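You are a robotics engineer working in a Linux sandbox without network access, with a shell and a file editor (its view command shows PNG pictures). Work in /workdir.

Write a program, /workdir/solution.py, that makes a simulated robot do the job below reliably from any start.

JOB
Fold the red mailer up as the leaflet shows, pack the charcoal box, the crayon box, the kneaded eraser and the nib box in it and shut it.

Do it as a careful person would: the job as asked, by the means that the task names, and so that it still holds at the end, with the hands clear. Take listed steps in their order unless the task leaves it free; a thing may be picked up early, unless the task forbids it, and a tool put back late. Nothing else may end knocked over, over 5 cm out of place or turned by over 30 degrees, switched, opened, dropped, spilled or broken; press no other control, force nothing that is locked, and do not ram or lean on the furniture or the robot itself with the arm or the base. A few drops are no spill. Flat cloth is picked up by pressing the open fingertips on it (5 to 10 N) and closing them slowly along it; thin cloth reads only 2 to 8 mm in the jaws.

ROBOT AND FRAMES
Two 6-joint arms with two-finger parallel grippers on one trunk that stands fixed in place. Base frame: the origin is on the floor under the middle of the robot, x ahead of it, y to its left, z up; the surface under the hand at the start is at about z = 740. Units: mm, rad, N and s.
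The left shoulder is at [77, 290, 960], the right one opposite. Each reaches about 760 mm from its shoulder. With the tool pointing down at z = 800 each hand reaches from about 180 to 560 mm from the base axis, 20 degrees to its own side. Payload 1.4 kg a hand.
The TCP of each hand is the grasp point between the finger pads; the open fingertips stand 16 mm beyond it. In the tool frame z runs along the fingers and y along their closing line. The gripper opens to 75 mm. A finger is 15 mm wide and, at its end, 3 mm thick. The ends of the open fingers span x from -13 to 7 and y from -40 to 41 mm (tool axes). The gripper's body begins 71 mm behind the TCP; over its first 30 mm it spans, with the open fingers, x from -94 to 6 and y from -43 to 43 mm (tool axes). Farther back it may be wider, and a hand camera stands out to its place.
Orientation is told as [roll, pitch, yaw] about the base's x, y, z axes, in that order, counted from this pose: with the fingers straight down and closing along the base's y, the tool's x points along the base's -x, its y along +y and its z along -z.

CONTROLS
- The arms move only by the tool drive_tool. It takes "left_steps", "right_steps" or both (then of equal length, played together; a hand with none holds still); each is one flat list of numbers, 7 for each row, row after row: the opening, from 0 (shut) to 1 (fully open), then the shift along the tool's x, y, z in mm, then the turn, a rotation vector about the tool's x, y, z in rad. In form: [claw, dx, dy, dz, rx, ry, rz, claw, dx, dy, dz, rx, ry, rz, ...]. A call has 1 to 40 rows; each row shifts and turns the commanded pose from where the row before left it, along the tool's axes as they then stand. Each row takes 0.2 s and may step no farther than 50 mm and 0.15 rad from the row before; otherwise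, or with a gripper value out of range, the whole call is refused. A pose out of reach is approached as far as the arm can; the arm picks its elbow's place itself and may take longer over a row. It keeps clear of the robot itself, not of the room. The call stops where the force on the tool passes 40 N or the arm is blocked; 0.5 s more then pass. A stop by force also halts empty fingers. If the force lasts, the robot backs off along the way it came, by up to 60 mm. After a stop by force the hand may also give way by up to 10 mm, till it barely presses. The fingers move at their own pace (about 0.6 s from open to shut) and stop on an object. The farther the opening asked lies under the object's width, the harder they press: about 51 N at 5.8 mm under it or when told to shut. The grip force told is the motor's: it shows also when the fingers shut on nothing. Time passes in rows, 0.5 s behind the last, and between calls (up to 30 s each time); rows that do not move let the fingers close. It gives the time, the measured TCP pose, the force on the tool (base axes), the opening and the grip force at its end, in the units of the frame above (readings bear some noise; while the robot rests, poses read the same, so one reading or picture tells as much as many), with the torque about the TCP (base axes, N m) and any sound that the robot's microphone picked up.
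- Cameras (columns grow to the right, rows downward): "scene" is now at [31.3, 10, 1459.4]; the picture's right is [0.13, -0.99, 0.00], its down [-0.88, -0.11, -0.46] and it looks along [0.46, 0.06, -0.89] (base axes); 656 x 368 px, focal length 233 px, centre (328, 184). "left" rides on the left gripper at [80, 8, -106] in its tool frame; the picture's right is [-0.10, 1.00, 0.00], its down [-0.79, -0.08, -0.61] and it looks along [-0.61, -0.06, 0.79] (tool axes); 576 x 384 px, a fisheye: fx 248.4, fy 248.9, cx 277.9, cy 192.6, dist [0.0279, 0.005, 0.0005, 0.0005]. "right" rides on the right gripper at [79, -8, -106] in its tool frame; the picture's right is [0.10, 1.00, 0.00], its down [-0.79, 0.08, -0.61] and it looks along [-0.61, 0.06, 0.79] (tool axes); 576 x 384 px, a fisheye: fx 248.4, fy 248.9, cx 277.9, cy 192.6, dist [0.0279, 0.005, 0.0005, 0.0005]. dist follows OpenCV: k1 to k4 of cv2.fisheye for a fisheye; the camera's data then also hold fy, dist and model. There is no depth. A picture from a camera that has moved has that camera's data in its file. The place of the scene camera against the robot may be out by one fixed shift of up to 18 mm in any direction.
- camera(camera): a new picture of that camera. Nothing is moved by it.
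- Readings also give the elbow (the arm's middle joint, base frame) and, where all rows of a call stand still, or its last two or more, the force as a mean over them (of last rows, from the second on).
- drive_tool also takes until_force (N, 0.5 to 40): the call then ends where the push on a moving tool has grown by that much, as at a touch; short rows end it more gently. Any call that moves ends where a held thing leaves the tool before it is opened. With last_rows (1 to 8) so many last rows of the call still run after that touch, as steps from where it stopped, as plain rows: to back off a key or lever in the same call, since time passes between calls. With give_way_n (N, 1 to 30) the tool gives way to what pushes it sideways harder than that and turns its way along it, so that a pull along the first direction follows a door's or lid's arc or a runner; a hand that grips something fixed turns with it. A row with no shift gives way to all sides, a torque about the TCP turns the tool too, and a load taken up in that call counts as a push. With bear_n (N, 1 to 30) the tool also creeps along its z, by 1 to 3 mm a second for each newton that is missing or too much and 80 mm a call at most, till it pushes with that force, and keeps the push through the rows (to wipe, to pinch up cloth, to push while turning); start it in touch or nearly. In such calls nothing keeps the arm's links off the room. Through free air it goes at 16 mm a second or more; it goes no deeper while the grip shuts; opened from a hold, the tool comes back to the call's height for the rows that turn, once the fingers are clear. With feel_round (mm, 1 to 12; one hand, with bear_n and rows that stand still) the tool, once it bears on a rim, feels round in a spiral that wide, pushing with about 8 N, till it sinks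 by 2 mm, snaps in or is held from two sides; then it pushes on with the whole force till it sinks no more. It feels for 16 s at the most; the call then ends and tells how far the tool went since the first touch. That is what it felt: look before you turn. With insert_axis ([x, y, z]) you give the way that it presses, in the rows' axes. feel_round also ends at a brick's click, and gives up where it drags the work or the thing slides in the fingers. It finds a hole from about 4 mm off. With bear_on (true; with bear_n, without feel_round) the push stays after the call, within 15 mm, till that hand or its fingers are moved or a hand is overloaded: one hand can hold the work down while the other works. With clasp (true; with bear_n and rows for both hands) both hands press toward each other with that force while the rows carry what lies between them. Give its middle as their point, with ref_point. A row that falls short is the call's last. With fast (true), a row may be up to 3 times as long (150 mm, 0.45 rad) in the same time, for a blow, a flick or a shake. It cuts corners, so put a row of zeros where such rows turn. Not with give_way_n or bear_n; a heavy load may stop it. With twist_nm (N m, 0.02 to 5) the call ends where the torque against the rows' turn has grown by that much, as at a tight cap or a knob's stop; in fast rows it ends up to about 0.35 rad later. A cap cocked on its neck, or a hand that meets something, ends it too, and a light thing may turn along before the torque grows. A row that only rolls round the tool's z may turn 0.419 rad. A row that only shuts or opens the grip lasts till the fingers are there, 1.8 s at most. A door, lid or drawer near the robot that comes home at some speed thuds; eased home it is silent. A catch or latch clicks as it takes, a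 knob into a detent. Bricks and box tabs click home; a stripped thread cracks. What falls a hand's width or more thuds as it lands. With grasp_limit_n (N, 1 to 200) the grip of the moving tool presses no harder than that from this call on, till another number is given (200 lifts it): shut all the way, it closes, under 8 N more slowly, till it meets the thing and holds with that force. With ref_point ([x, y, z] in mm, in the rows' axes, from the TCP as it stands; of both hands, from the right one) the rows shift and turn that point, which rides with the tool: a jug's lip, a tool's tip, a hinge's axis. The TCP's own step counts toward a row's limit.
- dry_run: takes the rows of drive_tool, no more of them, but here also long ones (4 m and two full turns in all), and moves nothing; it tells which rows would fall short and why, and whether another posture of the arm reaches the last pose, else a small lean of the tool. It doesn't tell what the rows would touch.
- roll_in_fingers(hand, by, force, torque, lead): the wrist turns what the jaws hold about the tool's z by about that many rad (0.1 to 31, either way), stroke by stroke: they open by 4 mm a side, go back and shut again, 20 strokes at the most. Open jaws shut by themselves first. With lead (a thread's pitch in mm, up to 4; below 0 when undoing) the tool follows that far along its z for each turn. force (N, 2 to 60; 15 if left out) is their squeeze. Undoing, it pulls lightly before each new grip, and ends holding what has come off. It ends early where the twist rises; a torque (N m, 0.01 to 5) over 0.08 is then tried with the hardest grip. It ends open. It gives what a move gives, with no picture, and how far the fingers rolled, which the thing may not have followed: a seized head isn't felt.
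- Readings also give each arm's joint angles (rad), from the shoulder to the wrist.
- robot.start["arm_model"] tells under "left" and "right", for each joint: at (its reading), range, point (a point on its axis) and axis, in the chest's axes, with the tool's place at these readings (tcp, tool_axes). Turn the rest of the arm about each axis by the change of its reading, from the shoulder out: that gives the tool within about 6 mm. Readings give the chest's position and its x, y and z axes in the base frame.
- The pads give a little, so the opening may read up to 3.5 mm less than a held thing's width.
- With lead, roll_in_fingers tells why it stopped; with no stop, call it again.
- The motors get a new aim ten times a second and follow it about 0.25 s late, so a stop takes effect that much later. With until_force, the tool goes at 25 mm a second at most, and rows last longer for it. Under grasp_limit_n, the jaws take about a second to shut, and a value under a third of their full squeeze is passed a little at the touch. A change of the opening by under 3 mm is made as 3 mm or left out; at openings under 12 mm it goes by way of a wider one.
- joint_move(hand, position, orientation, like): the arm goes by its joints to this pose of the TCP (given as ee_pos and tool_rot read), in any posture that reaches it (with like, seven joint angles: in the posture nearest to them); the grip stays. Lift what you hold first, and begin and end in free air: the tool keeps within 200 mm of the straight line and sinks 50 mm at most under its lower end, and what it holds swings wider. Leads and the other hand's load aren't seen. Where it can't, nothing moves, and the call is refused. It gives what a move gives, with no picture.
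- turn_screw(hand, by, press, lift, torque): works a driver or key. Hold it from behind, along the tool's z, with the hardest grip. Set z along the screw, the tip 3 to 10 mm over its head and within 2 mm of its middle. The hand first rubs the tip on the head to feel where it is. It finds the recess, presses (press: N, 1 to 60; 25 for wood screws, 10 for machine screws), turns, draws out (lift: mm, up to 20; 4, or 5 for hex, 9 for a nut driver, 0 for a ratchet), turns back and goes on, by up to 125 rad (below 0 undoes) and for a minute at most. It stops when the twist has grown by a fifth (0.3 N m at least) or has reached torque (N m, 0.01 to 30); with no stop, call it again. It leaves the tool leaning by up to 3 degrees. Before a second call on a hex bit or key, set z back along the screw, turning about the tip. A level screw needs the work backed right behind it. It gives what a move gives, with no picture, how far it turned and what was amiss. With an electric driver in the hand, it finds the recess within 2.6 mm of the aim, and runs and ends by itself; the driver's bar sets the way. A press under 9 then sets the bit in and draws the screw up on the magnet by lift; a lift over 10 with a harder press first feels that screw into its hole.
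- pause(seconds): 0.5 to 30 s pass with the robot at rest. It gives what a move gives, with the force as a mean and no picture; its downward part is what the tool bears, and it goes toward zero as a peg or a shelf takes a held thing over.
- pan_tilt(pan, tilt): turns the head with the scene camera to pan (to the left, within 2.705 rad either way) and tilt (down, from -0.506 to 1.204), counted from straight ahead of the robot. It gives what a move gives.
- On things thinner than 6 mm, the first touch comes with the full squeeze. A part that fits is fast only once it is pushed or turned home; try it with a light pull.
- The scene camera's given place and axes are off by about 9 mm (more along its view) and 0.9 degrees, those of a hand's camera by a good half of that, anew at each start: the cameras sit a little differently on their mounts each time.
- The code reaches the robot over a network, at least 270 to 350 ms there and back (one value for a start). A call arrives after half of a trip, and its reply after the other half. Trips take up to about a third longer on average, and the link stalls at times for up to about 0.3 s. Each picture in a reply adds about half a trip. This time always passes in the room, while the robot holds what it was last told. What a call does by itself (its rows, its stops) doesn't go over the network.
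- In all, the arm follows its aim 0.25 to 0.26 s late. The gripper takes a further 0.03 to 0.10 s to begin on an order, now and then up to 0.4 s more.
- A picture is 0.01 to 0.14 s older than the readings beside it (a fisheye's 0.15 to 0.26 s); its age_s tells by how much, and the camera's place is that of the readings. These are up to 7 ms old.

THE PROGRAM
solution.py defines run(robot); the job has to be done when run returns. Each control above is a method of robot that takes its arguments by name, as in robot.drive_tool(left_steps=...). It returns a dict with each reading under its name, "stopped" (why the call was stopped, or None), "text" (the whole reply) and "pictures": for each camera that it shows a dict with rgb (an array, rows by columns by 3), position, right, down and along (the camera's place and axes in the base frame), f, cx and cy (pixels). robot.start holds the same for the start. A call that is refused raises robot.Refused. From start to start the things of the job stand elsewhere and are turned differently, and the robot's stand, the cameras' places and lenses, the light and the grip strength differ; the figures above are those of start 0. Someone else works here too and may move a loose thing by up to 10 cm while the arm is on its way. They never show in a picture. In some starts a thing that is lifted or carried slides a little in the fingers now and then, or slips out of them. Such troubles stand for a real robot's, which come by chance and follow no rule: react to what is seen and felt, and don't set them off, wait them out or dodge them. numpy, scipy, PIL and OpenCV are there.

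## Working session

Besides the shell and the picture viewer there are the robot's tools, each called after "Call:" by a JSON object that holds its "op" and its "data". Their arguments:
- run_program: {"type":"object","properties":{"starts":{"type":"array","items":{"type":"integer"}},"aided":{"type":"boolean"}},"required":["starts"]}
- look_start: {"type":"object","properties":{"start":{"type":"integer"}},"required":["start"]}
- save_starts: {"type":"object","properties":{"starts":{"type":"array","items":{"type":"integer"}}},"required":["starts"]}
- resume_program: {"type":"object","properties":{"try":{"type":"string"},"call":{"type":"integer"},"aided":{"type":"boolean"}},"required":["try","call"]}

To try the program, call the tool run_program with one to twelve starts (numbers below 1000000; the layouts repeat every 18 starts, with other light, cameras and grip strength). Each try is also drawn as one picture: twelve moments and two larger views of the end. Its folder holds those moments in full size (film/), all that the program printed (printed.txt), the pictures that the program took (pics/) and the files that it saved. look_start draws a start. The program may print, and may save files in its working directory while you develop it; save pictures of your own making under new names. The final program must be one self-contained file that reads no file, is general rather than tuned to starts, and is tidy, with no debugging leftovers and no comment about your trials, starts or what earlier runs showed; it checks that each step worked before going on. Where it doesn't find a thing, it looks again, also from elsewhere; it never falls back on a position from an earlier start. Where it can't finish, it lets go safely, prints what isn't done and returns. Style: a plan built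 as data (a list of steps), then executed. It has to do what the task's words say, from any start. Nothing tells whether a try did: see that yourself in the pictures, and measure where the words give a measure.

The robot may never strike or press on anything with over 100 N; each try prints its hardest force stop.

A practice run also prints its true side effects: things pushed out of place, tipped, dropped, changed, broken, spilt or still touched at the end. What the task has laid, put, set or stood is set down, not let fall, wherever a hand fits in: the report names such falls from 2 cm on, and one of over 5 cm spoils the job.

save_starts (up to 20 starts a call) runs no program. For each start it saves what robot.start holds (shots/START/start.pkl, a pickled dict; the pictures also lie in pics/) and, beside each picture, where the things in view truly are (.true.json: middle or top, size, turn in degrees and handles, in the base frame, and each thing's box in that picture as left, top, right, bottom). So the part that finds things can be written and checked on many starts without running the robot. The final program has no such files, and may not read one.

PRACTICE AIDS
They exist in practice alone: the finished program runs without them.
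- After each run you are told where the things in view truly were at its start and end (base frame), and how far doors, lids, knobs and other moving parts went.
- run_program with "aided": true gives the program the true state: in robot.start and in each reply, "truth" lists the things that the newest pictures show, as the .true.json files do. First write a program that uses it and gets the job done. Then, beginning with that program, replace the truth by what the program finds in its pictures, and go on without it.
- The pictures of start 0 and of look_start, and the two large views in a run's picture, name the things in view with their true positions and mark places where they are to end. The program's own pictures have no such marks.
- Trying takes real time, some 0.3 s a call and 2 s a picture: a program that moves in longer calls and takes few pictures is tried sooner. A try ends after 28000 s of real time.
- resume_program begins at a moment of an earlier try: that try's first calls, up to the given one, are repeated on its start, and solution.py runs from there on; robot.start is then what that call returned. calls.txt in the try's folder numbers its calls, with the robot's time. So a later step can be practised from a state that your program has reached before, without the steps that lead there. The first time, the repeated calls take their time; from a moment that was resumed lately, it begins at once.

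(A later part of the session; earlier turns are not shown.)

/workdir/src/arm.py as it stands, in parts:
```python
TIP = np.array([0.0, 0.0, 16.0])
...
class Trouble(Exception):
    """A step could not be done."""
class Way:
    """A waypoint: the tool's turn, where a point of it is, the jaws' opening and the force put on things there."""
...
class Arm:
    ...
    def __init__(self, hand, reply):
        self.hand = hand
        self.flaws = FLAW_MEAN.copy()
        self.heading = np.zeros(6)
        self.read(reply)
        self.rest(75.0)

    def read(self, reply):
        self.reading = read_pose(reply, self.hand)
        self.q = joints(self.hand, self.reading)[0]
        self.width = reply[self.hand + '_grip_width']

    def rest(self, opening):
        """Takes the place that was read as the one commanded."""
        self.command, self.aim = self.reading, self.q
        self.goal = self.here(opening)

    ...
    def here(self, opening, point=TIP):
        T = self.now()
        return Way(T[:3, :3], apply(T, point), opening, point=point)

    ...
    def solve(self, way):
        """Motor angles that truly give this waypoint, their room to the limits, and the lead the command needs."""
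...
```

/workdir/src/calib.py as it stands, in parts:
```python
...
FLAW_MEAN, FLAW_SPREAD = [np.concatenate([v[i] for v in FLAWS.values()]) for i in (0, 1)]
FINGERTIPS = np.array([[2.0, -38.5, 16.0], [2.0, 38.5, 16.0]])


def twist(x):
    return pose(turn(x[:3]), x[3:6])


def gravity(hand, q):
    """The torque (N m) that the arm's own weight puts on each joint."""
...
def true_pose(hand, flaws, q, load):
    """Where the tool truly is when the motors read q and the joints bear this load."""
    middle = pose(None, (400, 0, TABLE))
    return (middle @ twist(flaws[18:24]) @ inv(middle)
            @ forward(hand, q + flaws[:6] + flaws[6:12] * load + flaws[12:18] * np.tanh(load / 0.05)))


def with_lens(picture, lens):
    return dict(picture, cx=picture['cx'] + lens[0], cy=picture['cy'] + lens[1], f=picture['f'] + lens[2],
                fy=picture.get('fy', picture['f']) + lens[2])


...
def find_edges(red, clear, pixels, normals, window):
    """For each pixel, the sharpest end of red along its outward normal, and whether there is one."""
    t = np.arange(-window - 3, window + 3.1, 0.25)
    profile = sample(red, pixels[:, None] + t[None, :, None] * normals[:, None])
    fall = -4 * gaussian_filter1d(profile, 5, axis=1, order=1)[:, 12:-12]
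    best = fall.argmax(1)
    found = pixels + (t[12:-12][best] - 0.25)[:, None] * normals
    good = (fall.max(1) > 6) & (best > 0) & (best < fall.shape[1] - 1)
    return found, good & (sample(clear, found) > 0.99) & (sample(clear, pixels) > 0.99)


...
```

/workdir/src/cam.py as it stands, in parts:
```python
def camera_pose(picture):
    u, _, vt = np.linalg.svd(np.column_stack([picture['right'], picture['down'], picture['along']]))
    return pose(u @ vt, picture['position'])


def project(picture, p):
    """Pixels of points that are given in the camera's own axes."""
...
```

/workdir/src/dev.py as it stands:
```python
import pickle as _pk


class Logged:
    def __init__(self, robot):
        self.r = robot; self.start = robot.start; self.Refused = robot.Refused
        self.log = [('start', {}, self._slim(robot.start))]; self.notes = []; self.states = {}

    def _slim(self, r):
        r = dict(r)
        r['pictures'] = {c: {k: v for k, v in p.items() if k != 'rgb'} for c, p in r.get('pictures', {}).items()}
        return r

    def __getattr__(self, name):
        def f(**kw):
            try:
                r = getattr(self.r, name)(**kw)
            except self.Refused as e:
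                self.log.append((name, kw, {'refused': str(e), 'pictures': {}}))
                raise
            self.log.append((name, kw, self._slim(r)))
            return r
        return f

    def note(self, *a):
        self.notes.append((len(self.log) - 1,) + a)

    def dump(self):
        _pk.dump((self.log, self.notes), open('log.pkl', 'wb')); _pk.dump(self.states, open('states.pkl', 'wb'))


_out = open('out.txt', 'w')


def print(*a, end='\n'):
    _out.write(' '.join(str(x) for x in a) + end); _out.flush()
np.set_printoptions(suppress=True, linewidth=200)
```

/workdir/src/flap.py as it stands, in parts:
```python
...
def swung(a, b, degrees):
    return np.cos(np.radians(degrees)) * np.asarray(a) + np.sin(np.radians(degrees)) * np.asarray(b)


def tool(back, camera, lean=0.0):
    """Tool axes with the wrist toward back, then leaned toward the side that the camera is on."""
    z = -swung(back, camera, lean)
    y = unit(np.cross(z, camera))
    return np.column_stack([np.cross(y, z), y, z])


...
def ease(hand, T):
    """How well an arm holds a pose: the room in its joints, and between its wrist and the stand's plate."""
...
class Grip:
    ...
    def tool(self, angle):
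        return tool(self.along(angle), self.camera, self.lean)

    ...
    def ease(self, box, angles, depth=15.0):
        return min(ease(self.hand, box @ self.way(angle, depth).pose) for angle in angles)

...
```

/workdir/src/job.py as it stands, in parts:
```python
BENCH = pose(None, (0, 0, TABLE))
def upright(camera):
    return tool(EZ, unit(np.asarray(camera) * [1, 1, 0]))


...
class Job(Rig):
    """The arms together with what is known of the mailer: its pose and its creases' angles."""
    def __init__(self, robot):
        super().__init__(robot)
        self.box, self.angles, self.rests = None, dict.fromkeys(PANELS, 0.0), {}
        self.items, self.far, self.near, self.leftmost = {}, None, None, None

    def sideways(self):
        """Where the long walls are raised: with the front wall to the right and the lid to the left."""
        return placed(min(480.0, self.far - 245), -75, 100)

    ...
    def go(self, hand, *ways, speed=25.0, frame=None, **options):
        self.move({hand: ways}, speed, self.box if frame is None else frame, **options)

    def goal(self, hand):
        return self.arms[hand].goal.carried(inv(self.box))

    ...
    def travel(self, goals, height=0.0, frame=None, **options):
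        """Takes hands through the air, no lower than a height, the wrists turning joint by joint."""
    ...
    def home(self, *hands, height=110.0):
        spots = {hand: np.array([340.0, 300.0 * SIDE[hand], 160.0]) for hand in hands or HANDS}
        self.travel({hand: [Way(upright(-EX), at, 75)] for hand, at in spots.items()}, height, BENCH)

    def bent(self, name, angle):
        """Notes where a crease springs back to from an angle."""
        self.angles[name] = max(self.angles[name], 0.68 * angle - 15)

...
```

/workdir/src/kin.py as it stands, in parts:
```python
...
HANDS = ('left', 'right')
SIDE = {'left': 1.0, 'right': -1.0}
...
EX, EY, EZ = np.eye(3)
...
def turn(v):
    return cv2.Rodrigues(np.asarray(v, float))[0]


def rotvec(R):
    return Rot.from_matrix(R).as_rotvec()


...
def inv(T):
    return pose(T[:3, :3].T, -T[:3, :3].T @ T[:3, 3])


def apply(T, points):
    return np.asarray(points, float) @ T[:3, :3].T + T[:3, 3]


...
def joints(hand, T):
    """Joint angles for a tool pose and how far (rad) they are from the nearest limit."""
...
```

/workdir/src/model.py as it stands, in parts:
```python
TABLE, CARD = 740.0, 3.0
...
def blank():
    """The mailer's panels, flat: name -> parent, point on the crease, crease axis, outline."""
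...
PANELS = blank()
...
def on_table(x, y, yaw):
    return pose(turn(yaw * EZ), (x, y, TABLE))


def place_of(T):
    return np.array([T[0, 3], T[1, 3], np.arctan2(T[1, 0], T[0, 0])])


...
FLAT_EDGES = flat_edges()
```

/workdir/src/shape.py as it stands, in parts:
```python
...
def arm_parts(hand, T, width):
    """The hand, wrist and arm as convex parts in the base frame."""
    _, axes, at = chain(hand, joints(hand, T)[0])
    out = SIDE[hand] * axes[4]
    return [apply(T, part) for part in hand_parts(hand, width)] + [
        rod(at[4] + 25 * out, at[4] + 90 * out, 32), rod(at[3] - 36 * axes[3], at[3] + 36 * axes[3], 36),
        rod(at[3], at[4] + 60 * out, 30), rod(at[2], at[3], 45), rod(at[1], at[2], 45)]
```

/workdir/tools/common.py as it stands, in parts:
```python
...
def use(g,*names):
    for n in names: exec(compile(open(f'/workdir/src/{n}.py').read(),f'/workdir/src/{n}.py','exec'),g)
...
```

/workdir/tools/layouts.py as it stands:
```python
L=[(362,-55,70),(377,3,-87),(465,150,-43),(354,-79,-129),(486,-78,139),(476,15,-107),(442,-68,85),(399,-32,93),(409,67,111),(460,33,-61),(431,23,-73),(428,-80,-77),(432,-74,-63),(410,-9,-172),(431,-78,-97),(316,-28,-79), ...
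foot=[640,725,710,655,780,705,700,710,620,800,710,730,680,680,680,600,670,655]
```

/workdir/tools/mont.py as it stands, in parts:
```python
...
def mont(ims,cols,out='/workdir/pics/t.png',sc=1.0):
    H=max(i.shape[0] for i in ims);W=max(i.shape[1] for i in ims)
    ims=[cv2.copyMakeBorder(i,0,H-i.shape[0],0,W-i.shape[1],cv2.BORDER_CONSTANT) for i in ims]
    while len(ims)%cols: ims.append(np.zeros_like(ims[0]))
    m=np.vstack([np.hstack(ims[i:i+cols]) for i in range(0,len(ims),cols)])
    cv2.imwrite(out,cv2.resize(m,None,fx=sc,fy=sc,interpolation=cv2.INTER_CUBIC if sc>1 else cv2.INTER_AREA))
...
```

```bash
cd /workdir && cp -r src src_0733 && python - <<'E'
s=open('src/calib.py').read()
s=s.replace("FINGERTIPS = np.array([[2.0, -38.5, 16.0], [2.0, 38.5, 16.0]])\n","")
i=s.index('def with_lens')
open('src/calib.py','w').write(s[:i].rstrip()+'\n')
E
cat > src/eyes.py <<'E'
def sample(image, pixels):
    flat = np.asarray(pixels, np.float32).reshape(len(pixels), -1, 2)
    return cv2.remap(image, flat, None, cv2.INTER_LINEAR).reshape(pixels.shape[:-1] + image.shape[2:])


def slopes(f, x, steps):
    r = f(x)
    return r, np.column_stack([(f(x + d) - r) / s for d, s in zip(np.diag(steps), steps)])


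def disc(radius):
    return cv2.getStructuringElement(cv2.MORPH_ELLIPSE, (2 * radius + 1, 2 * radius + 1))


def table_grid(xs, ys, height):
    return np.dstack([*np.meshgrid(xs, ys, indexing='ij'), np.full((len(xs), len(ys)), TABLE + height)])


class View:
    """A picture, its camera's true pose, and which of its pixels the robot does not hide."""

    def __init__(self, name, picture, camera):
        self.name, self.picture, self.camera = name, picture, camera
        self.rgb = picture['rgb'].astype(np.float32)
        r, g, b = cv2.split(self.rgb)
        self.redness = r - (g + b) / 2
        r, g, b = cv2.split(cv2.GaussianBlur(self.rgb, (0, 0), 0.8))
        self.red = ((r > 1.45 * g + 6) & (r > 1.35 * b + 6) & (g - b < 0.2 * (r - b) + 4)).astype(np.float32)
        rows, columns = np.indices(r.shape)
        rim = 278 if 'dist' in picture else np.inf
        self.clear = (np.hypot(columns - picture['cx'], rows - picture['cy']) < rim).astype(np.float32)

    def pixels(self, points):
        return project(self.picture, apply(inv(self.camera), points))

    def hide(self, parts, margin):
        mask = np.zeros(self.clear.shape, np.uint8)
        for part in parts:
            p = apply(inv(self.camera), (part[:, None] + part).reshape(-1, 3) / 2)
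            p = p[p[:, 2] > 0.1 * np.linalg.norm(p, axis=1)]
            if len(p):
                cv2.fillConvexPoly(mask, cv2.convexHull(project(self.picture, p).round().astype(np.int32)), 1)
        self.clear *= 1 - cv2.dilate(mask, disc(margin))

    def at(self, image, points):
        return sample(image, self.pixels(points))

    def red_ends(self, pixels, normals, window):
        """For each pixel, the sharpest end of red along its outward normal, and whether there is one."""
        t = np.arange(-window - 3, window + 3.1, 0.25)
        profile = sample(self.redness, pixels[:, None] + t[None, :, None] * normals[:, None])
        fall = -4 * gaussian_filter1d(profile, 5, axis=1, order=1)[:, 12:-12]
        best = fall.argmax(1)
        found = pixels + (t[12:-12][best] - 0.25)[:, None] * normals
        good = (fall.max(1) > 4) & (best > 0) & (best < fall.shape[1] - 1)
        return found, good & (sample(self.clear, found) > 0.99) & (sample(self.clear, pixels) > 0.99)


def with_lens(picture, lens):
    return dict(picture, cx=picture['cx'] + lens[0], cy=picture['cy'] + lens[1], f=picture['f'] + lens[2],
                fy=picture.get('fy', picture['f']) + lens[2])


def edge_normals(picture, points, ways):
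    pixels = project(picture, points)
    d = project(picture, points + 0.5 * ways) - pixels
    return pixels, np.column_stack([-d[:, 1], d[:, 0]]) / np.maximum(np.linalg.norm(d, axis=1), 1e-9)[:, None]


class Shot:
    """A picture together with the arms' readings when it was taken."""

    def __init__(self, name, picture, arms):
        self.name, self.picture = name, picture
        self.states = {hand: (arm.q, arm.load(), arm.width) for hand, arm in arms.items()}
        if name in arms:
            self.mount = arms[name].mount
            self.states[name] = (joints(name, camera_pose(picture) @ inv(self.mount))[0], *self.states[name][1:])

    def camera(self, flaws):
        if self.name not in HANDS:
            return camera_pose(self.picture) @ twist(flaws)
        return true_pose(self.name, flaws, *self.states[self.name][:2]) @ twist(flaws[24:30]) @ self.mount

    def view(self, flaws):
        own = flaws[self.name]
        view = View(self.name, with_lens(self.picture, own[30:]) if self.name in HANDS else self.picture, self.camera(own))
        for hand, (q, load, width) in self.states.items():
            parts = arm_parts(hand, true_pose(hand, flaws[hand], q, load), width)
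            view.hide(parts[:13] if hand == self.name else parts, 7 if self.name in HANDS else 4)
        return view
E
cat > src/survey.py <<'E'
SURVEY_XS, SURVEY_YS = np.arange(100.0, 900.0, 4.0), np.arange(-460.0, 460.0, 4.0)
SCENE_SPREAD = np.array([0.012, 0.012, 0.012, 12.0, 12.0, 14.0])


def find_leaflet(view):
    """How far ahead the foot of the white leaflet stands, or None."""
    grid = table_grid(SURVEY_XS, SURVEY_YS[np.abs(SURVEY_YS) < 370], 0)
    clear = view.at(view.clear, grid) > 0.99
    grey = view.at(view.rgb, grid).min(2)
    white = (clear & (grey > 1.55 * np.median(grey[clear]))).astype(np.uint8)
    count, _, boxes, _ = cv2.connectedComponentsWithStats(cv2.morphologyEx(white, cv2.MORPH_OPEN, disc(1)))
    return min((SURVEY_XS[top] for _, top, wide, _, _ in boxes[1:] if wide > 35 and SURVEY_XS[top] > 500), default=None)


def find_blank(view):
    """The rough pose of the flat blank, or None."""
    grid = table_grid(SURVEY_XS, SURVEY_YS, CARD)
    signs, options = view.at((2 * view.red - 1) * view.clear, grid), []
    for yaw in np.radians(np.arange(0, 360, 4)):
        shape = np.zeros((141, 141), np.uint8)
        for *_, outline in PANELS.values():
            cv2.fillPoly(shape, [(70 + (outline @ turn(yaw * EZ).T)[:, 1::-1] / 4).round().astype(np.int32)], 1)
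        pattern = 2 * shape.astype(np.float32) - cv2.dilate(shape, disc(6))
        score = cv2.filter2D(signs, -1, pattern / np.abs(pattern).sum(), borderType=cv2.BORDER_CONSTANT)
        i, j = np.unravel_index(score.argmax(), score.shape)
        options.append((score[i, j], SURVEY_XS[i], SURVEY_YS[j], yaw))
    return on_table(*max(options)[1:]) if max(options)[0] > 0.55 else None


def fit_flat(view, box, windows):
    """The flat blank's pose in a camera's axes and the weights of that measurement, or None."""
    (points, ways), seen = FLAT_EDGES, inv(view.camera) @ box
    for window in windows:
        pixels, normals = edge_normals(view.picture, apply(seen, points), ways @ seen[:3, :3].T)
        found, good = view.red_ends(pixels, normals, window)
        if good.sum() < 60:
            return None

        def miss(x):
            at = project(with_lens(view.picture, x[6:]), apply(twist(x) @ seen, points[good]))
            return ((at - found[good]) * normals[good]).sum(1)
        for _ in range(4):
            r, J = slopes(miss, np.zeros(9), [1e-5] * 3 + [1e-3] * 6)
            w = 1 / (1 + (r * 8 / window) ** 2)
            H = (J.T * w) @ J
            seen = twist(-np.linalg.solve(H[:6, :6] + 1e-3 * np.eye(6), (J.T * w)[:6] @ r)) @ seen
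    if (np.abs(r) < 1.0).sum() < max(60, 0.7 * good.sum()):
        return None
    spread = np.linalg.inv(H + 1e-6 * np.eye(9)) * 0.3 ** 2 + np.diag([1.1e-3] * 3 + [0.3] * 3 + [0.01] * 3) ** 2
    return seen, np.linalg.cholesky(np.linalg.inv(spread)).T


def calibrate(sightings, box):
    """Fits the arms' and cameras' flaws, and the blank's place, to sightings of the flat blank."""
    n = len(FLAW_MEAN)
    mean = np.r_[FLAW_MEAN, FLAW_MEAN, np.zeros(6), place_of(box)]
    spread = np.r_[FLAW_SPREAD, FLAW_SPREAD, SCENE_SPREAD, 40, 40, 0.1]
    spans = {'left': np.arange(n), 'right': np.arange(n, 2 * n), 'scene': np.arange(2 * n, 2 * n + 6)}
    x = mean.copy()
    for tolerance in (1e9, 1e9, 200, 60, 60):
        H, g, misses = np.diag(spread ** -2.0), (x - mean) / spread ** 2, []
        for shot, seen, weights in sightings:
            def miss(y):
                off = inv(shot.camera(y)) @ on_table(*y[-3:]) @ inv(seen)
                return weights @ np.r_[rotvec(off[:3, :3]), off[:3, 3], y[30:33] if shot.name in HANDS else (0, 0, 0)]
            at = np.r_[spans[shot.name], -3, -2, -1]
            r, J = slopes(miss, x[at], spread[at] * 1e-2)
            H[np.ix_(at, at)] += J.T @ J / (1 + r @ r / tolerance)
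            g[at] += J.T @ r / (1 + r @ r / tolerance)
            misses.append(np.linalg.norm(r))
        x = x - np.linalg.solve(H, g)
    return {name: x[at] for name, at in spans.items()}, on_table(*x[-3:]), np.array(misses)


def viewpoints(job, hand, count):
    """Poses over the table from which pictures of the blank tell most about where the fingertips truly go."""
    chance, edges = np.random.default_rng(0), apply(job.box, FLAT_EDGES[0])
    options, wanted, known = [], 0.0, np.eye(30)
    for _ in range(900):
        at = chance.uniform((280, -90, 55), (min(600, job.far - 90), 300, 130)) * (1, SIDE[hand], 1) + TABLE * EZ
        heading, tilt, lean = chance.uniform((0, -45, -25), (360, 45, 45))
        camera = swung(EX, EY, heading)
        way = Way(tool(swung(EZ, np.cross(EZ, camera), tilt), camera, lean), at, 0)
        if ease(hand, way.pose) < 0.25:
            continue
        body, q = np.vstack(arm_parts(hand, way.pose, 0)), joints(hand, way.pose)[0]
        if body[:, 2].min() < TABLE + 48 or body[:, 0].max() > job.far - 25 or (body[:, 1] * SIDE[hand]).min() < -230:
            continue
        load = gravity(hand, q)

        def moved(y):
            T = true_pose(hand, FLAW_MEAN[:30] + y * FLAW_SPREAD[:30], q, load)
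            off = inv(way.pose) @ T @ twist(y[24:] * FLAW_SPREAD[24:30])
            return np.r_[apply(T, TIP), cv2.Rodrigues(off[:3, :3])[0].ravel() / 0.002, off[:3, 3] / 0.5]
        J = slopes(moved, np.zeros(30), np.full(30, 0.01))[1]
        wanted = wanted + J[:3].T @ J[:3]
        u, v = project(job.robot.start['pictures'][hand], apply(inv(way.pose @ job.arms[hand].mount), edges)).T
        if ((np.abs(u - 278) < 235) & (v > 15) & (v < 150 + 1.3 * np.abs(u - 278)) & (v < 340)).mean() > 0.55:
            options.append((J[3:].T @ J[3:], q, way))
    chosen = []
    for _ in range(min(count, len(options))):
        chosen.append(options.pop(np.argmin([np.trace(np.linalg.solve(known + o[0], wanted)) for o in options])))
        known = known + chosen[-1][0]
    q = job.arms[hand].q
    while chosen:
        _, q, way = chosen.pop(np.argmin([np.abs(o[1] - q).sum() for o in chosen]))
        yield way


def survey(job):
    """Finds the blank and the leaflet, with the hands out of the head's view."""
    job.stand_aside()
    for pan, tilt in ((0.0, 1.05), (0.15, 1.15), (-0.15, 0.9)):
        job.robot.pan_tilt(pan=pan, tilt=tilt)
        view = job.view('scene')
        job.box, job.far = find_blank(view), find_leaflet(view)
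        if job.box is not None and job.far is not None:
            return
    raise Trouble('the flat mailer and its leaflet are not to be seen')


def measure_arms(job):
    """Uses the flat blank as a target to learn where the hands and cameras truly are."""
    shots = [job.shot('scene')]
    for hand in HANDS:
        for way in viewpoints(job, hand, 13):
            job.travel({hand: [way] * 3}, 75, np.eye(4))
            shots.append(job.shot(hand))
        job.stand_aside(hand)
    for windows in ((30, 20, 12, 6, 3, 3), (8, 4, 3, 3)):
        plain = {name: np.r_[flaws[:30], 0 * flaws[30:]] for name, flaws in job.flaws.items()}
        fits = [(shot, fit_flat(shot.view(plain), job.box, windows if shot.name in HANDS else (4, 3, 3))) for shot in shots]
        sightings = [(shot, *fit) for shot, fit in fits if fit]
        job.flaws, job.box, misses = calibrate(sightings, job.box)
        job.tell(len(sightings), misses.round(1))
    for hand, arm in job.arms.items():
        arm.flaws = job.flaws[hand]
        arm.goal = arm.here(arm.goal.opening)
    good = [shot.name for (shot, _, _), miss in zip(sightings, misses) if miss < 10]
    if min(map(good.count, HANDS)) < 7 or 'scene' not in good:
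        raise Trouble('the blank was not seen well enough')
E
python - <<'E'
s=open('/workdir/src/arm.py').read()
s=s.replace("""        self.read(reply)
        self.rest(75.0)
""","""        self.read(reply)
        self.rest(75.0)
        self.mount = inv(self.reading) @ camera_pose(reply['pictures'][hand])
""")
open('/workdir/src/arm.py','w').write(s)
s=open('/workdir/src/job.py').read()
s=s.replace("""    def sideways(self):""","""        self.flaws = {'scene': np.zeros(6), **{hand: arm.flaws for hand, arm in self.arms.items()}}

    def shot(self, camera):
        return Shot(camera, self.robot.camera(camera=camera)['pictures'][camera], self.arms)

    def view(self, camera):
        return self.shot(camera).view(self.flaws)

    def sideways(self):""").replace("None, None, None\n\n        self.flaws","None, None, None\n        self.flaws")
s=s.replace("""    def bent(self""","""    def stand_aside(self, *hands):
        self.travel({hand: [Way(upright(swung(-EX, EY, 45 * SIDE[hand])), (290, 440 * SIDE[hand], 200), 0)] * 3
                     for hand in hands or HANDS}, 110, BENCH)

    def bent(self""")
open('/workdir/src/job.py','w').write(s)
E
cat > src/m8.py <<'E'
def run(robot):
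    import time
    robot=Logged(robot);shots=[]
    try:
        job=Job(robot);job.tell=print
        old=job.shot
        def shot(c):
            s=old(c);shots.append(s.__dict__);return s
        job.shot=shot
        survey(job);print(place_of(job.box),job.far);job.shot('left');job.shot('right')
        t=time.process_time();measure_arms(job);print(place_of(job.box),time.process_time()-t,{k:v.round(4) for k,v in job.flaws.items()})
        job.home();[job.shot(c) for c in ('scene','left','right')]
    except Exception:
        import traceback;print(traceback.format_exc()[-700:])
    finally: robot.dump();_pk.dump((shots,job.flaws,job.box),open('shots.pkl','wb'))
E
./build.sh kin.py cam.py model.py calib.py shape.py eyes.py arm.py flap.py job.py survey.py dev.py m8.py
cat > /tmp/a.py <<'E'
import sys,time;sys.path.insert(0,'/workdir/tools')
from common import *
from layouts import *
use(globals(),'kin','cam','model','calib','shape','eyes','arm','flap','job','survey')
class R: pass
ims=[]
for k in range(18):
    r=R();r.start=pickle.load(open(f'shots/{k}/start.pkl','rb'));r.camera=lambda camera:r.start
    job=Job(r);v=job.view('scene');t=time.time();b=find_blank(v);print(k,None if b is None else (place_of(b)*[1,1,57.3]).round(),L[k],find_leaflet(v),foot[k],end=' ')
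    if k in(1,2,15,17):
        job.box=on_table(L[k][0],L[k][1],np.radians(L[k][2]));job.far=foot[k]
        print([len(list(viewpoints(job,h,60))) for h in HANDS],end=' ')
    print('%.1f'%(time.time()-t))
    if k in(1,2): ims+=[(w.rgb*(.5+.5*w.clear[...,None])+60*(1-w.clear[...,None])*[0,0,1])[...,::-1].astype(np.uint8) for w in map(job.view,('scene','left','right'))]
mont(ims,3,sc=.7)
E
python /tmp/a.py
```

```text
0 [368. -56.  68.] (362, -55, 70) 648.0 640 0.3
1 [396.  -8. -88.] (377, 3, -87) 724.0 725 [60, 60] 2.9
2 [480. 156. -44.] (465, 150, -43) 792.0 710 [60, 60] 2.9
3 [ 356.  -84. -128.] (354, -79, -129) 668.0 655 0.2
4 [476. -84. 140.] (486, -78, 139) 780.0 780 0.3
5 [ 480.   20. -108.] (476, 15, -107) 716.0 705 0.3
6 [460. -68.  84.] (442, -68, 85) 700.0 700 0.3
7 [396. -32.  92.] (399, -32, 93) 708.0 710 0.3
8 [396.  64. 112.] (409, 67, 111) 628.0 620 0.3
9 [480.  32. -60.] (460, 33, -61) 796.0 800 0.3
10 [428.  32. -72.] (431, 23, -73) 712.0 710 0.3
11 [ 464. -100.  -76.] (428, -80, -77) 736.0 730 0.3
12 None (432, -74, -63) 652.0 680 0.3
13 [ 412.   12. -172.] (410, -9, -172) 684.0 680 0.3
14 [412. -88. -96.] (431, -78, -97) 688.0 680 0.3
15 [328. -36. -80.] (316, -28, -79) 600.0 600 [60, 60] 3.1
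16 [352. -60. -64.] (329, -65, -67) 664.0 670 0.3
17 [440. 116. -80.] (464, 122, -80) 660.0 655 [60, 60] 3.0
```

View /workdir/pics/t.png

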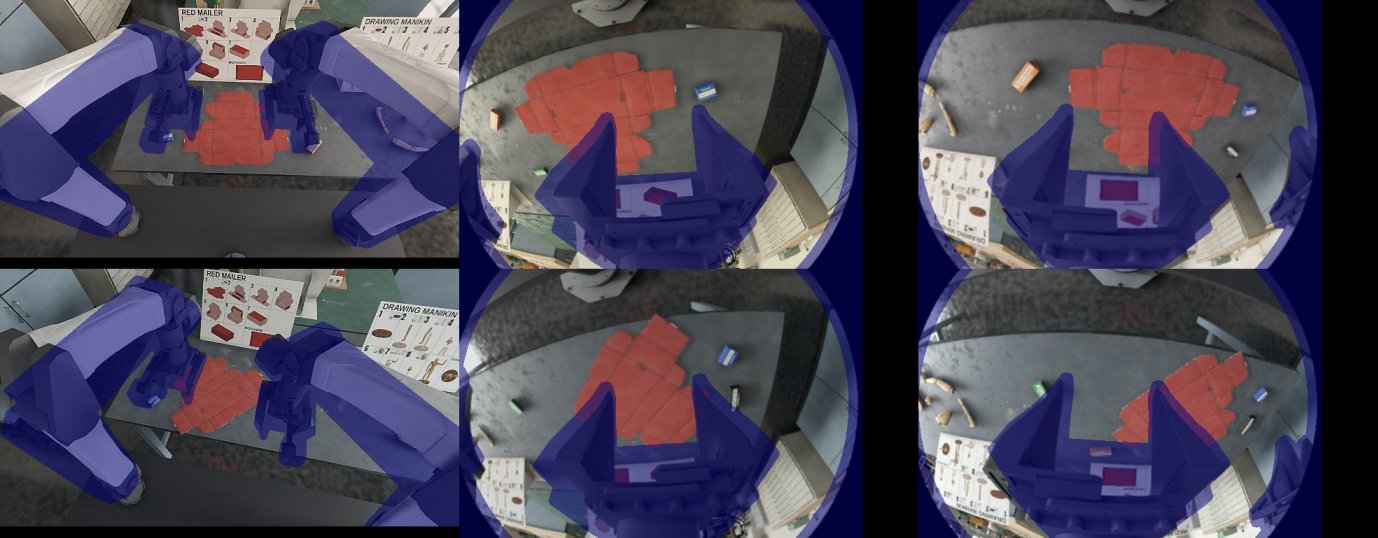

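```bash
cd /workdir && ls && ls src tools && wc -l src/*.py && cat build.sh go.sh
```

```text
build.sh
geo0.py
go.sh
out.sh
pics
runs
shots
solution.py
src
src_0733
start0
tools
src:
arm.py
cal1.py
calib.py
cam.py
dev.py
devjob.py
exp1.py
exp2.py
exp3.py
eyes.py
flap.py
items.py
job.py
kin.py
lid.py
m1.py
m2.py
m3.py
m4.py
m5.py
m6.py
m7.py
m8.py
model.py
res.py
shape.py
sides.py
survey.py
walls.py

tools:
calls.py
check.py
common.py
env.py
layouts.py
mock.py
mont.py
pre.py
res.py
shots.py
top.py
trace.py
view.py
  146 src/arm.py
    2 src/cal1.py
   30 src/calib.py
   32 src/cam.py
   37 src/dev.py
   60 src/devjob.py
   47 src/exp1.py
   42 src/exp2.py
   63 src/exp3.py
   91 src/eyes.py
   80 src/flap.py
  109 src/items.py
   86 src/job.py
  101 src/kin.py
  111 src/lid.py
   43 src/m1.py
   56 src/m2.py
   13 src/m3.py
   10 src/m4.py
   11 src/m5.py
    2 src/m6.py
   11 src/m7.py
   15 src/m8.py
   78 src/model.py
    2 src/res.py
   30 src/shape.py
  144 src/sides.py
  141 src/survey.py
  142 src/walls.py
 1735 total
#!/bin/bash
cd /workdir/src; cat "$@" > ../solution.py
#!/bin/bash
# go.sh main.py [run call]
cd /workdir; python tools/res.py $2 $3; ./build.sh kin.py cam.py model.py calib.py shape.py arm.py flap.py job.py $(cd src; ls walls.py sides.py lid.py items.py 2>/dev/null) dev.py cal1.py res.py devjob.py $1 && python tools/check.py
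```

```bash
cd /workdir && cat src/kin.py src/cam.py src/model.py src/calib.py src/shape.py
```

```text
import re
from itertools import product

import numpy as np
import cv2
from scipy.ndimage import gaussian_filter1d
from scipy.spatial.transform import Rotation as Rot

HANDS = ('left', 'right')
SIDE = {'left': 1.0, 'right': -1.0}
DOWN = np.diag([-1.0, 1.0, -1.0])
EX, EY, EZ = np.eye(3)
UPPER, FORE, FORE_BEND, WRIST, PALM, CRANK = 264.0, 252.2, 0.2402, 74.0, 166.3, 44.0
Q_LOW = np.array([-2.58, -1.53, 0.04, -1.53, 0.04, -2.05])
Q_HIGH = np.array([3.01, 2.05, 3.05, 1.53, 3.10, 2.05])


def unit(v):
    v = np.asarray(v, float)
    return v / np.linalg.norm(v)


def turn(v):
    return cv2.Rodrigues(np.asarray(v, float))[0]


def rotvec(R):
    return Rot.from_matrix(R).as_rotvec()


def pose(R=None, p=(0, 0, 0)):
    T = np.eye(4)
    if R is not None:
        T[:3, :3] = R
    T[:3, 3] = p
    return T


def inv(T):
    return pose(T[:3, :3].T, -T[:3, :3].T @ T[:3, 3])


def apply(T, points):
    return np.asarray(points, float) @ T[:3, :3].T + T[:3, 3]


def read_pose(reply, hand):
    return pose(Rot.from_euler('xyz', reply[hand + '_tool_rot']).as_matrix() @ DOWN, reply[hand + '_ee_pos'])


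def chain(hand, q):
    """Tool pose, joint axes and points on them for six joint angles."""
    s = SIDE[hand]
    out = np.array([np.cos(q[0]), -s * np.sin(q[0]), 0.0])
    n = np.array([-out[1], out[0], 0.0])

    def way(a):
        return np.sin(a) * out + np.cos(a) * EZ
    foot = np.array([60.0, 300.0 * s, 960.0])
    shoulder = foot + 20.0 * out
    elbow = shoulder + UPPER * way(q[1])
    wrist = elbow + FORE * way(q[1] + q[2] - FORE_BEND)
    pitch = q[1] + q[2] + q[3]
    d, a = way(pitch), way(pitch - np.pi / 2)
    knuckle = wrist + WRIST * d
    R = turn(s * a * (q[4] - np.pi / 2)) @ np.column_stack([-a, n, d]) @ turn(-s * q[5] * EZ)
    T = pose(R, knuckle + PALM * R[:, 2] + CRANK * R[:, 0])
    axes = np.array([-s * EZ, n, n, n, s * a, -s * R[:, 2]])
    return T, axes, np.array([foot, shoulder, elbow, wrist, knuckle, knuckle])


def forward(hand, q):
    return chain(hand, q)[0]


def jacobian(hand, q):
    T, axes, points = chain(hand, q)
    return np.vstack([np.cross(axes, T[:3, 3] - points).T, axes.T])


def joints(hand, T):
    """Joint angles for a tool pose and how far (rad) they are from the nearest limit."""
    s = SIDE[hand]
    R = T[:3, :3]
    k = T[:3, 3] - PALM * R[:, 2] - CRANK * R[:, 0] - np.array([60.0, 300.0 * s, 960.0])
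    out = unit([k[0], k[1], 0.0])
    n = np.array([-out[1], out[0], 0.0])
    pitch = np.arctan2(R[:, 2] @ out, R[2, 2]) % (2 * np.pi)
    d = np.sin(pitch) * out + np.cos(pitch) * EZ
    a = -np.cos(pitch) * out + np.sin(pitch) * EZ
    swing = np.arcsin(np.clip(R[:, 2] @ n, -1, 1))
    rest = (turn(a * swing) @ np.column_stack([-a, n, d])).T @ R
    w = k - WRIST * d - 20.0 * out
    r = np.linalg.norm(w)
    c = (r * r - UPPER ** 2 - FORE ** 2) / (2 * UPPER * FORE)
    bend = np.arccos(np.clip(c, -1, 1))
    q1 = np.arctan2(w @ out, w[2]) - np.arctan2(FORE * np.sin(bend), UPPER + FORE * np.cos(bend))
    q2 = bend + FORE_BEND
    q = np.array([-s * np.arctan2(out[1], out[0]), q1, q2, pitch - q1 - q2,
                  np.pi / 2 + s * swing, -s * np.arctan2(rest[1, 0], rest[0, 0])])
    return q, min((q - Q_LOW).min(), (Q_HIGH - q).min(), (UPPER + FORE - 8.0 - r) / 200.0)
def camera_pose(picture):
    u, _, vt = np.linalg.svd(np.column_stack([picture['right'], picture['down'], picture['along']]))
    return pose(u @ vt, picture['position'])


def project(picture, p):
    """Pixels of points that are given in the camera's own axes."""
    r = np.maximum(np.hypot(p[..., 0], p[..., 1]), 1e-9)
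    if 'dist' in picture:
        t = np.arctan2(r, p[..., 2])
        k, t2 = picture['dist'], t * t
        scale = t * (1 + t2 * (k[0] + t2 * (k[1] + t2 * (k[2] + t2 * k[3])))) / r
    else:
        scale = 1.0 / np.maximum(p[..., 2], 1e-3)
    return np.stack([picture['cx'] - 0.5 + picture['f'] * scale * p[..., 0],
                     picture['cy'] - 0.5 + picture.get('fy', picture['f']) * scale * p[..., 1]], -1)


def rays(picture, pixels):
    """Unit directions, in the camera's own axes, of pixels."""
    pixels = np.asarray(pixels, float)
    x = (pixels[..., 0] + 0.5 - picture['cx']) / picture['f']
    y = (pixels[..., 1] + 0.5 - picture['cy']) / picture.get('fy', picture['f'])
    d = np.maximum(np.hypot(x, y), 1e-9)
    if 'dist' in picture:
        t, k = d.copy(), picture['dist']
        for _ in range(8):
            t2 = t * t
            t = d / (1 + t2 * (k[0] + t2 * (k[1] + t2 * (k[2] + t2 * k[3]))))
    else:
        t = np.arctan(d)
    return np.stack([x / d * np.sin(t), y / d * np.sin(t), np.cos(t)], -1)
TABLE, CARD = 740.0, 3.0


def mirrored(half):
    return half + [(-x, y) for x, y in half[::-1]]


def blank():
    """The mailer's panels, flat: name -> parent, point on the crease, crease axis, outline."""
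    panels = {
        'floor': (None, (0, 0), EX, mirrored([(98.2, -51.6), (98.2, 51.6)])),
        'front': ('floor', (0, -51.6), -EX,
                  mirrored([(4, -93.6), (9, -97.5), (10.5, -103.7), (94.8, -103.7), (94.8, -51.6)])),
        'back': ('floor', (0, 51.6), EX, mirrored([(94.8, 51.6), (94.8, 104.5)])),
        'lid': ('back', (0, 104.5), EX, mirrored([(86.9, 104.5), (86.9, 203.8)])),
        'tuck': ('lid', (0, 203.8), EX,
                 mirrored([(82.3, 203.8), (81.6, 232.0), (77.5, 241.0), (69.5, 247.3), (60.0, 249.4)])),
    }
    ear = [(94.8, 54.7), (138.0, 54.7), (141.5, 58.0), (141.5, 85.9), (115.4, 100.8), (94.8, 101.5)]
    for tag, s in (('L', -1), ('R', 1)):
        for name, parent, crease, outline in (
                ('front ear', 'front', 94.8, [(x, -y) for x, y in ear[::-1]]),
                ('back ear', 'back', 94.8, ear),
                ('outer', 'floor', 98.2, [(98.2, -52.6), (151.2, -52.6), (151.2, 52.6), (98.2, 52.6)]),
                ('top', 'outer ' + tag, 151.2, [(151.2, -48.8), (158.2, -48.6), (158.2, 48.6), (151.2, 48.8)]),
                ('inner', 'top ' + tag, 158.2, [(158.2, -48.6), (207.9, -45.5), (207.9, 45.5), (158.2, 48.6)]),
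                ('wing', 'lid', 86.9, [(86.9, 107.5), (99.3, 109.6), (113.4, 121.4), (130.0, 147.4),
                                       (130.0, 181.0), (86.9, 196.4)])):
            panels[name + ' ' + tag] = (parent, (s * crease, 0), -s * EY, [(s * x, y) for x, y in outline[::s]])
    return {name: (parent, np.array([*at, 0.0]), axis, np.array([(x, y, 0.0) for x, y in outline]))
            for name, (parent, at, axis, outline) in panels.items()}


PANELS = blank()


def frames(angles):
    """Each panel's flat coordinates -> the box's axes (origin on the table), for crease angles in degrees."""
    out = {}
    for name, (parent, at, axis, _) in PANELS.items():
        if parent is None:
            out[name] = pose(None, (0, 0, CARD / 2))
        else:
            R = turn(axis * np.radians(angles.get(name, 0.0)))
            out[name] = out[parent] @ pose(R, at - R @ at)
    return out


def on_table(x, y, yaw):
    return pose(turn(yaw * EZ), (x, y, TABLE))


def place_of(T):
    return np.array([T[0, 3], T[1, 3], np.arctan2(T[1, 0], T[0, 0])])


def along_outline(outline, step, margin):
    """Points along a panel's outline, and the outline's direction at each."""
    points, ways = [], []
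    for a, b in zip(outline, np.roll(outline, -1, 0)):
        length = np.linalg.norm(b - a)
        if length > 2 * margin:
            t = np.linspace(margin, length - margin, int(length / step) + 2)
            points.append(a + t[:, None] * (b - a) / length)
            ways.append(np.tile((b - a) / length, (len(t), 1)))
    return np.vstack(points), np.vstack(ways)


def flat_edges():
    """Points on the cut edge of the flat blank's upper face, and the edge's direction."""
    points, ways = [np.vstack(x) for x in zip(*[along_outline(p[3], 5.0, 3.0) for p in PANELS.values()])]
    beyond = points + 5.0 * np.cross(ways, EZ)
    free = np.array([all(cv2.pointPolygonTest(p[3][:, :2].astype(np.float32), (float(x), float(y)), True) < -3.5
                         for p in PANELS.values()) for x, y, _ in beyond])
    return points[free] + CARD * EZ, ways[free]


FLAT_EDGES = flat_edges()
LINK_MASS = np.array([1.5, 1.0, 0.45, 0.4, 0.6])
STIFFNESS = np.array([80.0, 80.0, 80.0, 10.0, 10.0, 10.0])
FLAWS = {'zero': (np.zeros(6), [0.015, 0.012, 0.012, 0.04, 0.04, 0.02]),
         'sag': (0.053 / STIFFNESS, 0.012 / STIFFNESS),
         'play': (np.array([2.2, 2.2, 2.2, 1.3, 1.3, 1.3]) * 1e-3, [6e-4] * 6),
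         'stand': (np.zeros(6), [0.005, 0.005, 0.005, 6, 6, 3]),
         'mount': (np.zeros(6), [0.008, 0.008, 0.008, 4, 4, 4]),
         'lens': (np.zeros(3), [1.5, 1.5, 1.0])}
FLAW_MEAN, FLAW_SPREAD = [np.concatenate([v[i] for v in FLAWS.values()]) for i in (0, 1)]


def twist(x):
    return pose(turn(x[:3]), x[3:6])


def gravity(hand, q):
    """The torque (N m) that the arm's own weight puts on each joint."""
    T, axes, at = chain(hand, q)
    centres = np.array([(at[1] + at[2]) / 2, (at[2] + at[3]) / 2, 0.2 * at[3] + 0.8 * at[4],
                        at[4] + 20 * T[:3, 2], at[4] + 75 * T[:3, 2] + 8 * T[:3, 0]])
    load = np.triu(np.ones((6, 5)), -1) * LINK_MASS
    lever = load @ centres - load.sum(1)[:, None] * at
    return 9.81e-3 * (axes[:, 1] * lever[:, 0] - axes[:, 0] * lever[:, 1])


def true_pose(hand, flaws, q, load):
    """Where the tool truly is when the motors read q and the joints bear this load."""
    middle = pose(None, (400, 0, TABLE))
    return (middle @ twist(flaws[18:24]) @ inv(middle)
            @ forward(hand, q + flaws[:6] + flaws[6:12] * load + flaws[12:18] * np.tanh(load / 0.05)))
def block(xs, ys, zs):
    return np.array([(x, y, z) for x in xs for y in ys for z in zs], float)


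def rod(a, b, radius):
    u = unit(np.cross(b - a, [0.3, 0.5, 0.1]))
    v = np.cross(unit(b - a), u)
    return np.array([end + radius * (np.cos(t) * u + np.sin(t) * v)
                     for end in (a, b) for t in np.arange(8) * np.pi / 4])


def hand_parts(hand, width):
    """The hand as the corners of convex parts, in tool axes."""
    cuts = [(16, -6, 7, 2.5), (0, -17, 7.5, 4), (-24, -38, 9, 10), (-36, -55, 9.5, 15), (-47, -94, 10, 20),
            (-64, -94, 10, 24)]
    parts = [np.vstack([block((x0, x1), (s * width / 2, s * (width / 2 + thick)), [z]) for z, x0, x1, thick in pair])
             for s in (-1, 1) for pair in zip(cuts, cuts[1:])]
    y = 8 * SIDE[hand]
    return parts + [block((-94, 10), (-43, 43), (-82, -55)), block((-94, -70), (-18, 18), (-112, -82)),
                    rod(np.array([-44, 0, -82]), np.array([-44, 0, -195]), 31),
                    block((-20, 72), (y - 8, y + 8), (-126, -114)), block((68, 100), (y - 15, y + 15), (-136, -104))]


def arm_parts(hand, T, width):
    """The hand, wrist and arm as convex parts in the base frame."""
    _, axes, at = chain(hand, joints(hand, T)[0])
    out = SIDE[hand] * axes[4]
    return [apply(T, part) for part in hand_parts(hand, width)] + [
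        rod(at[4] + 25 * out, at[4] + 90 * out, 32), rod(at[3] - 36 * axes[3], at[3] + 36 * axes[3], 36),
        rod(at[3], at[4] + 60 * out, 30), rod(at[2], at[3], 45), rod(at[1], at[2], 45)]
```

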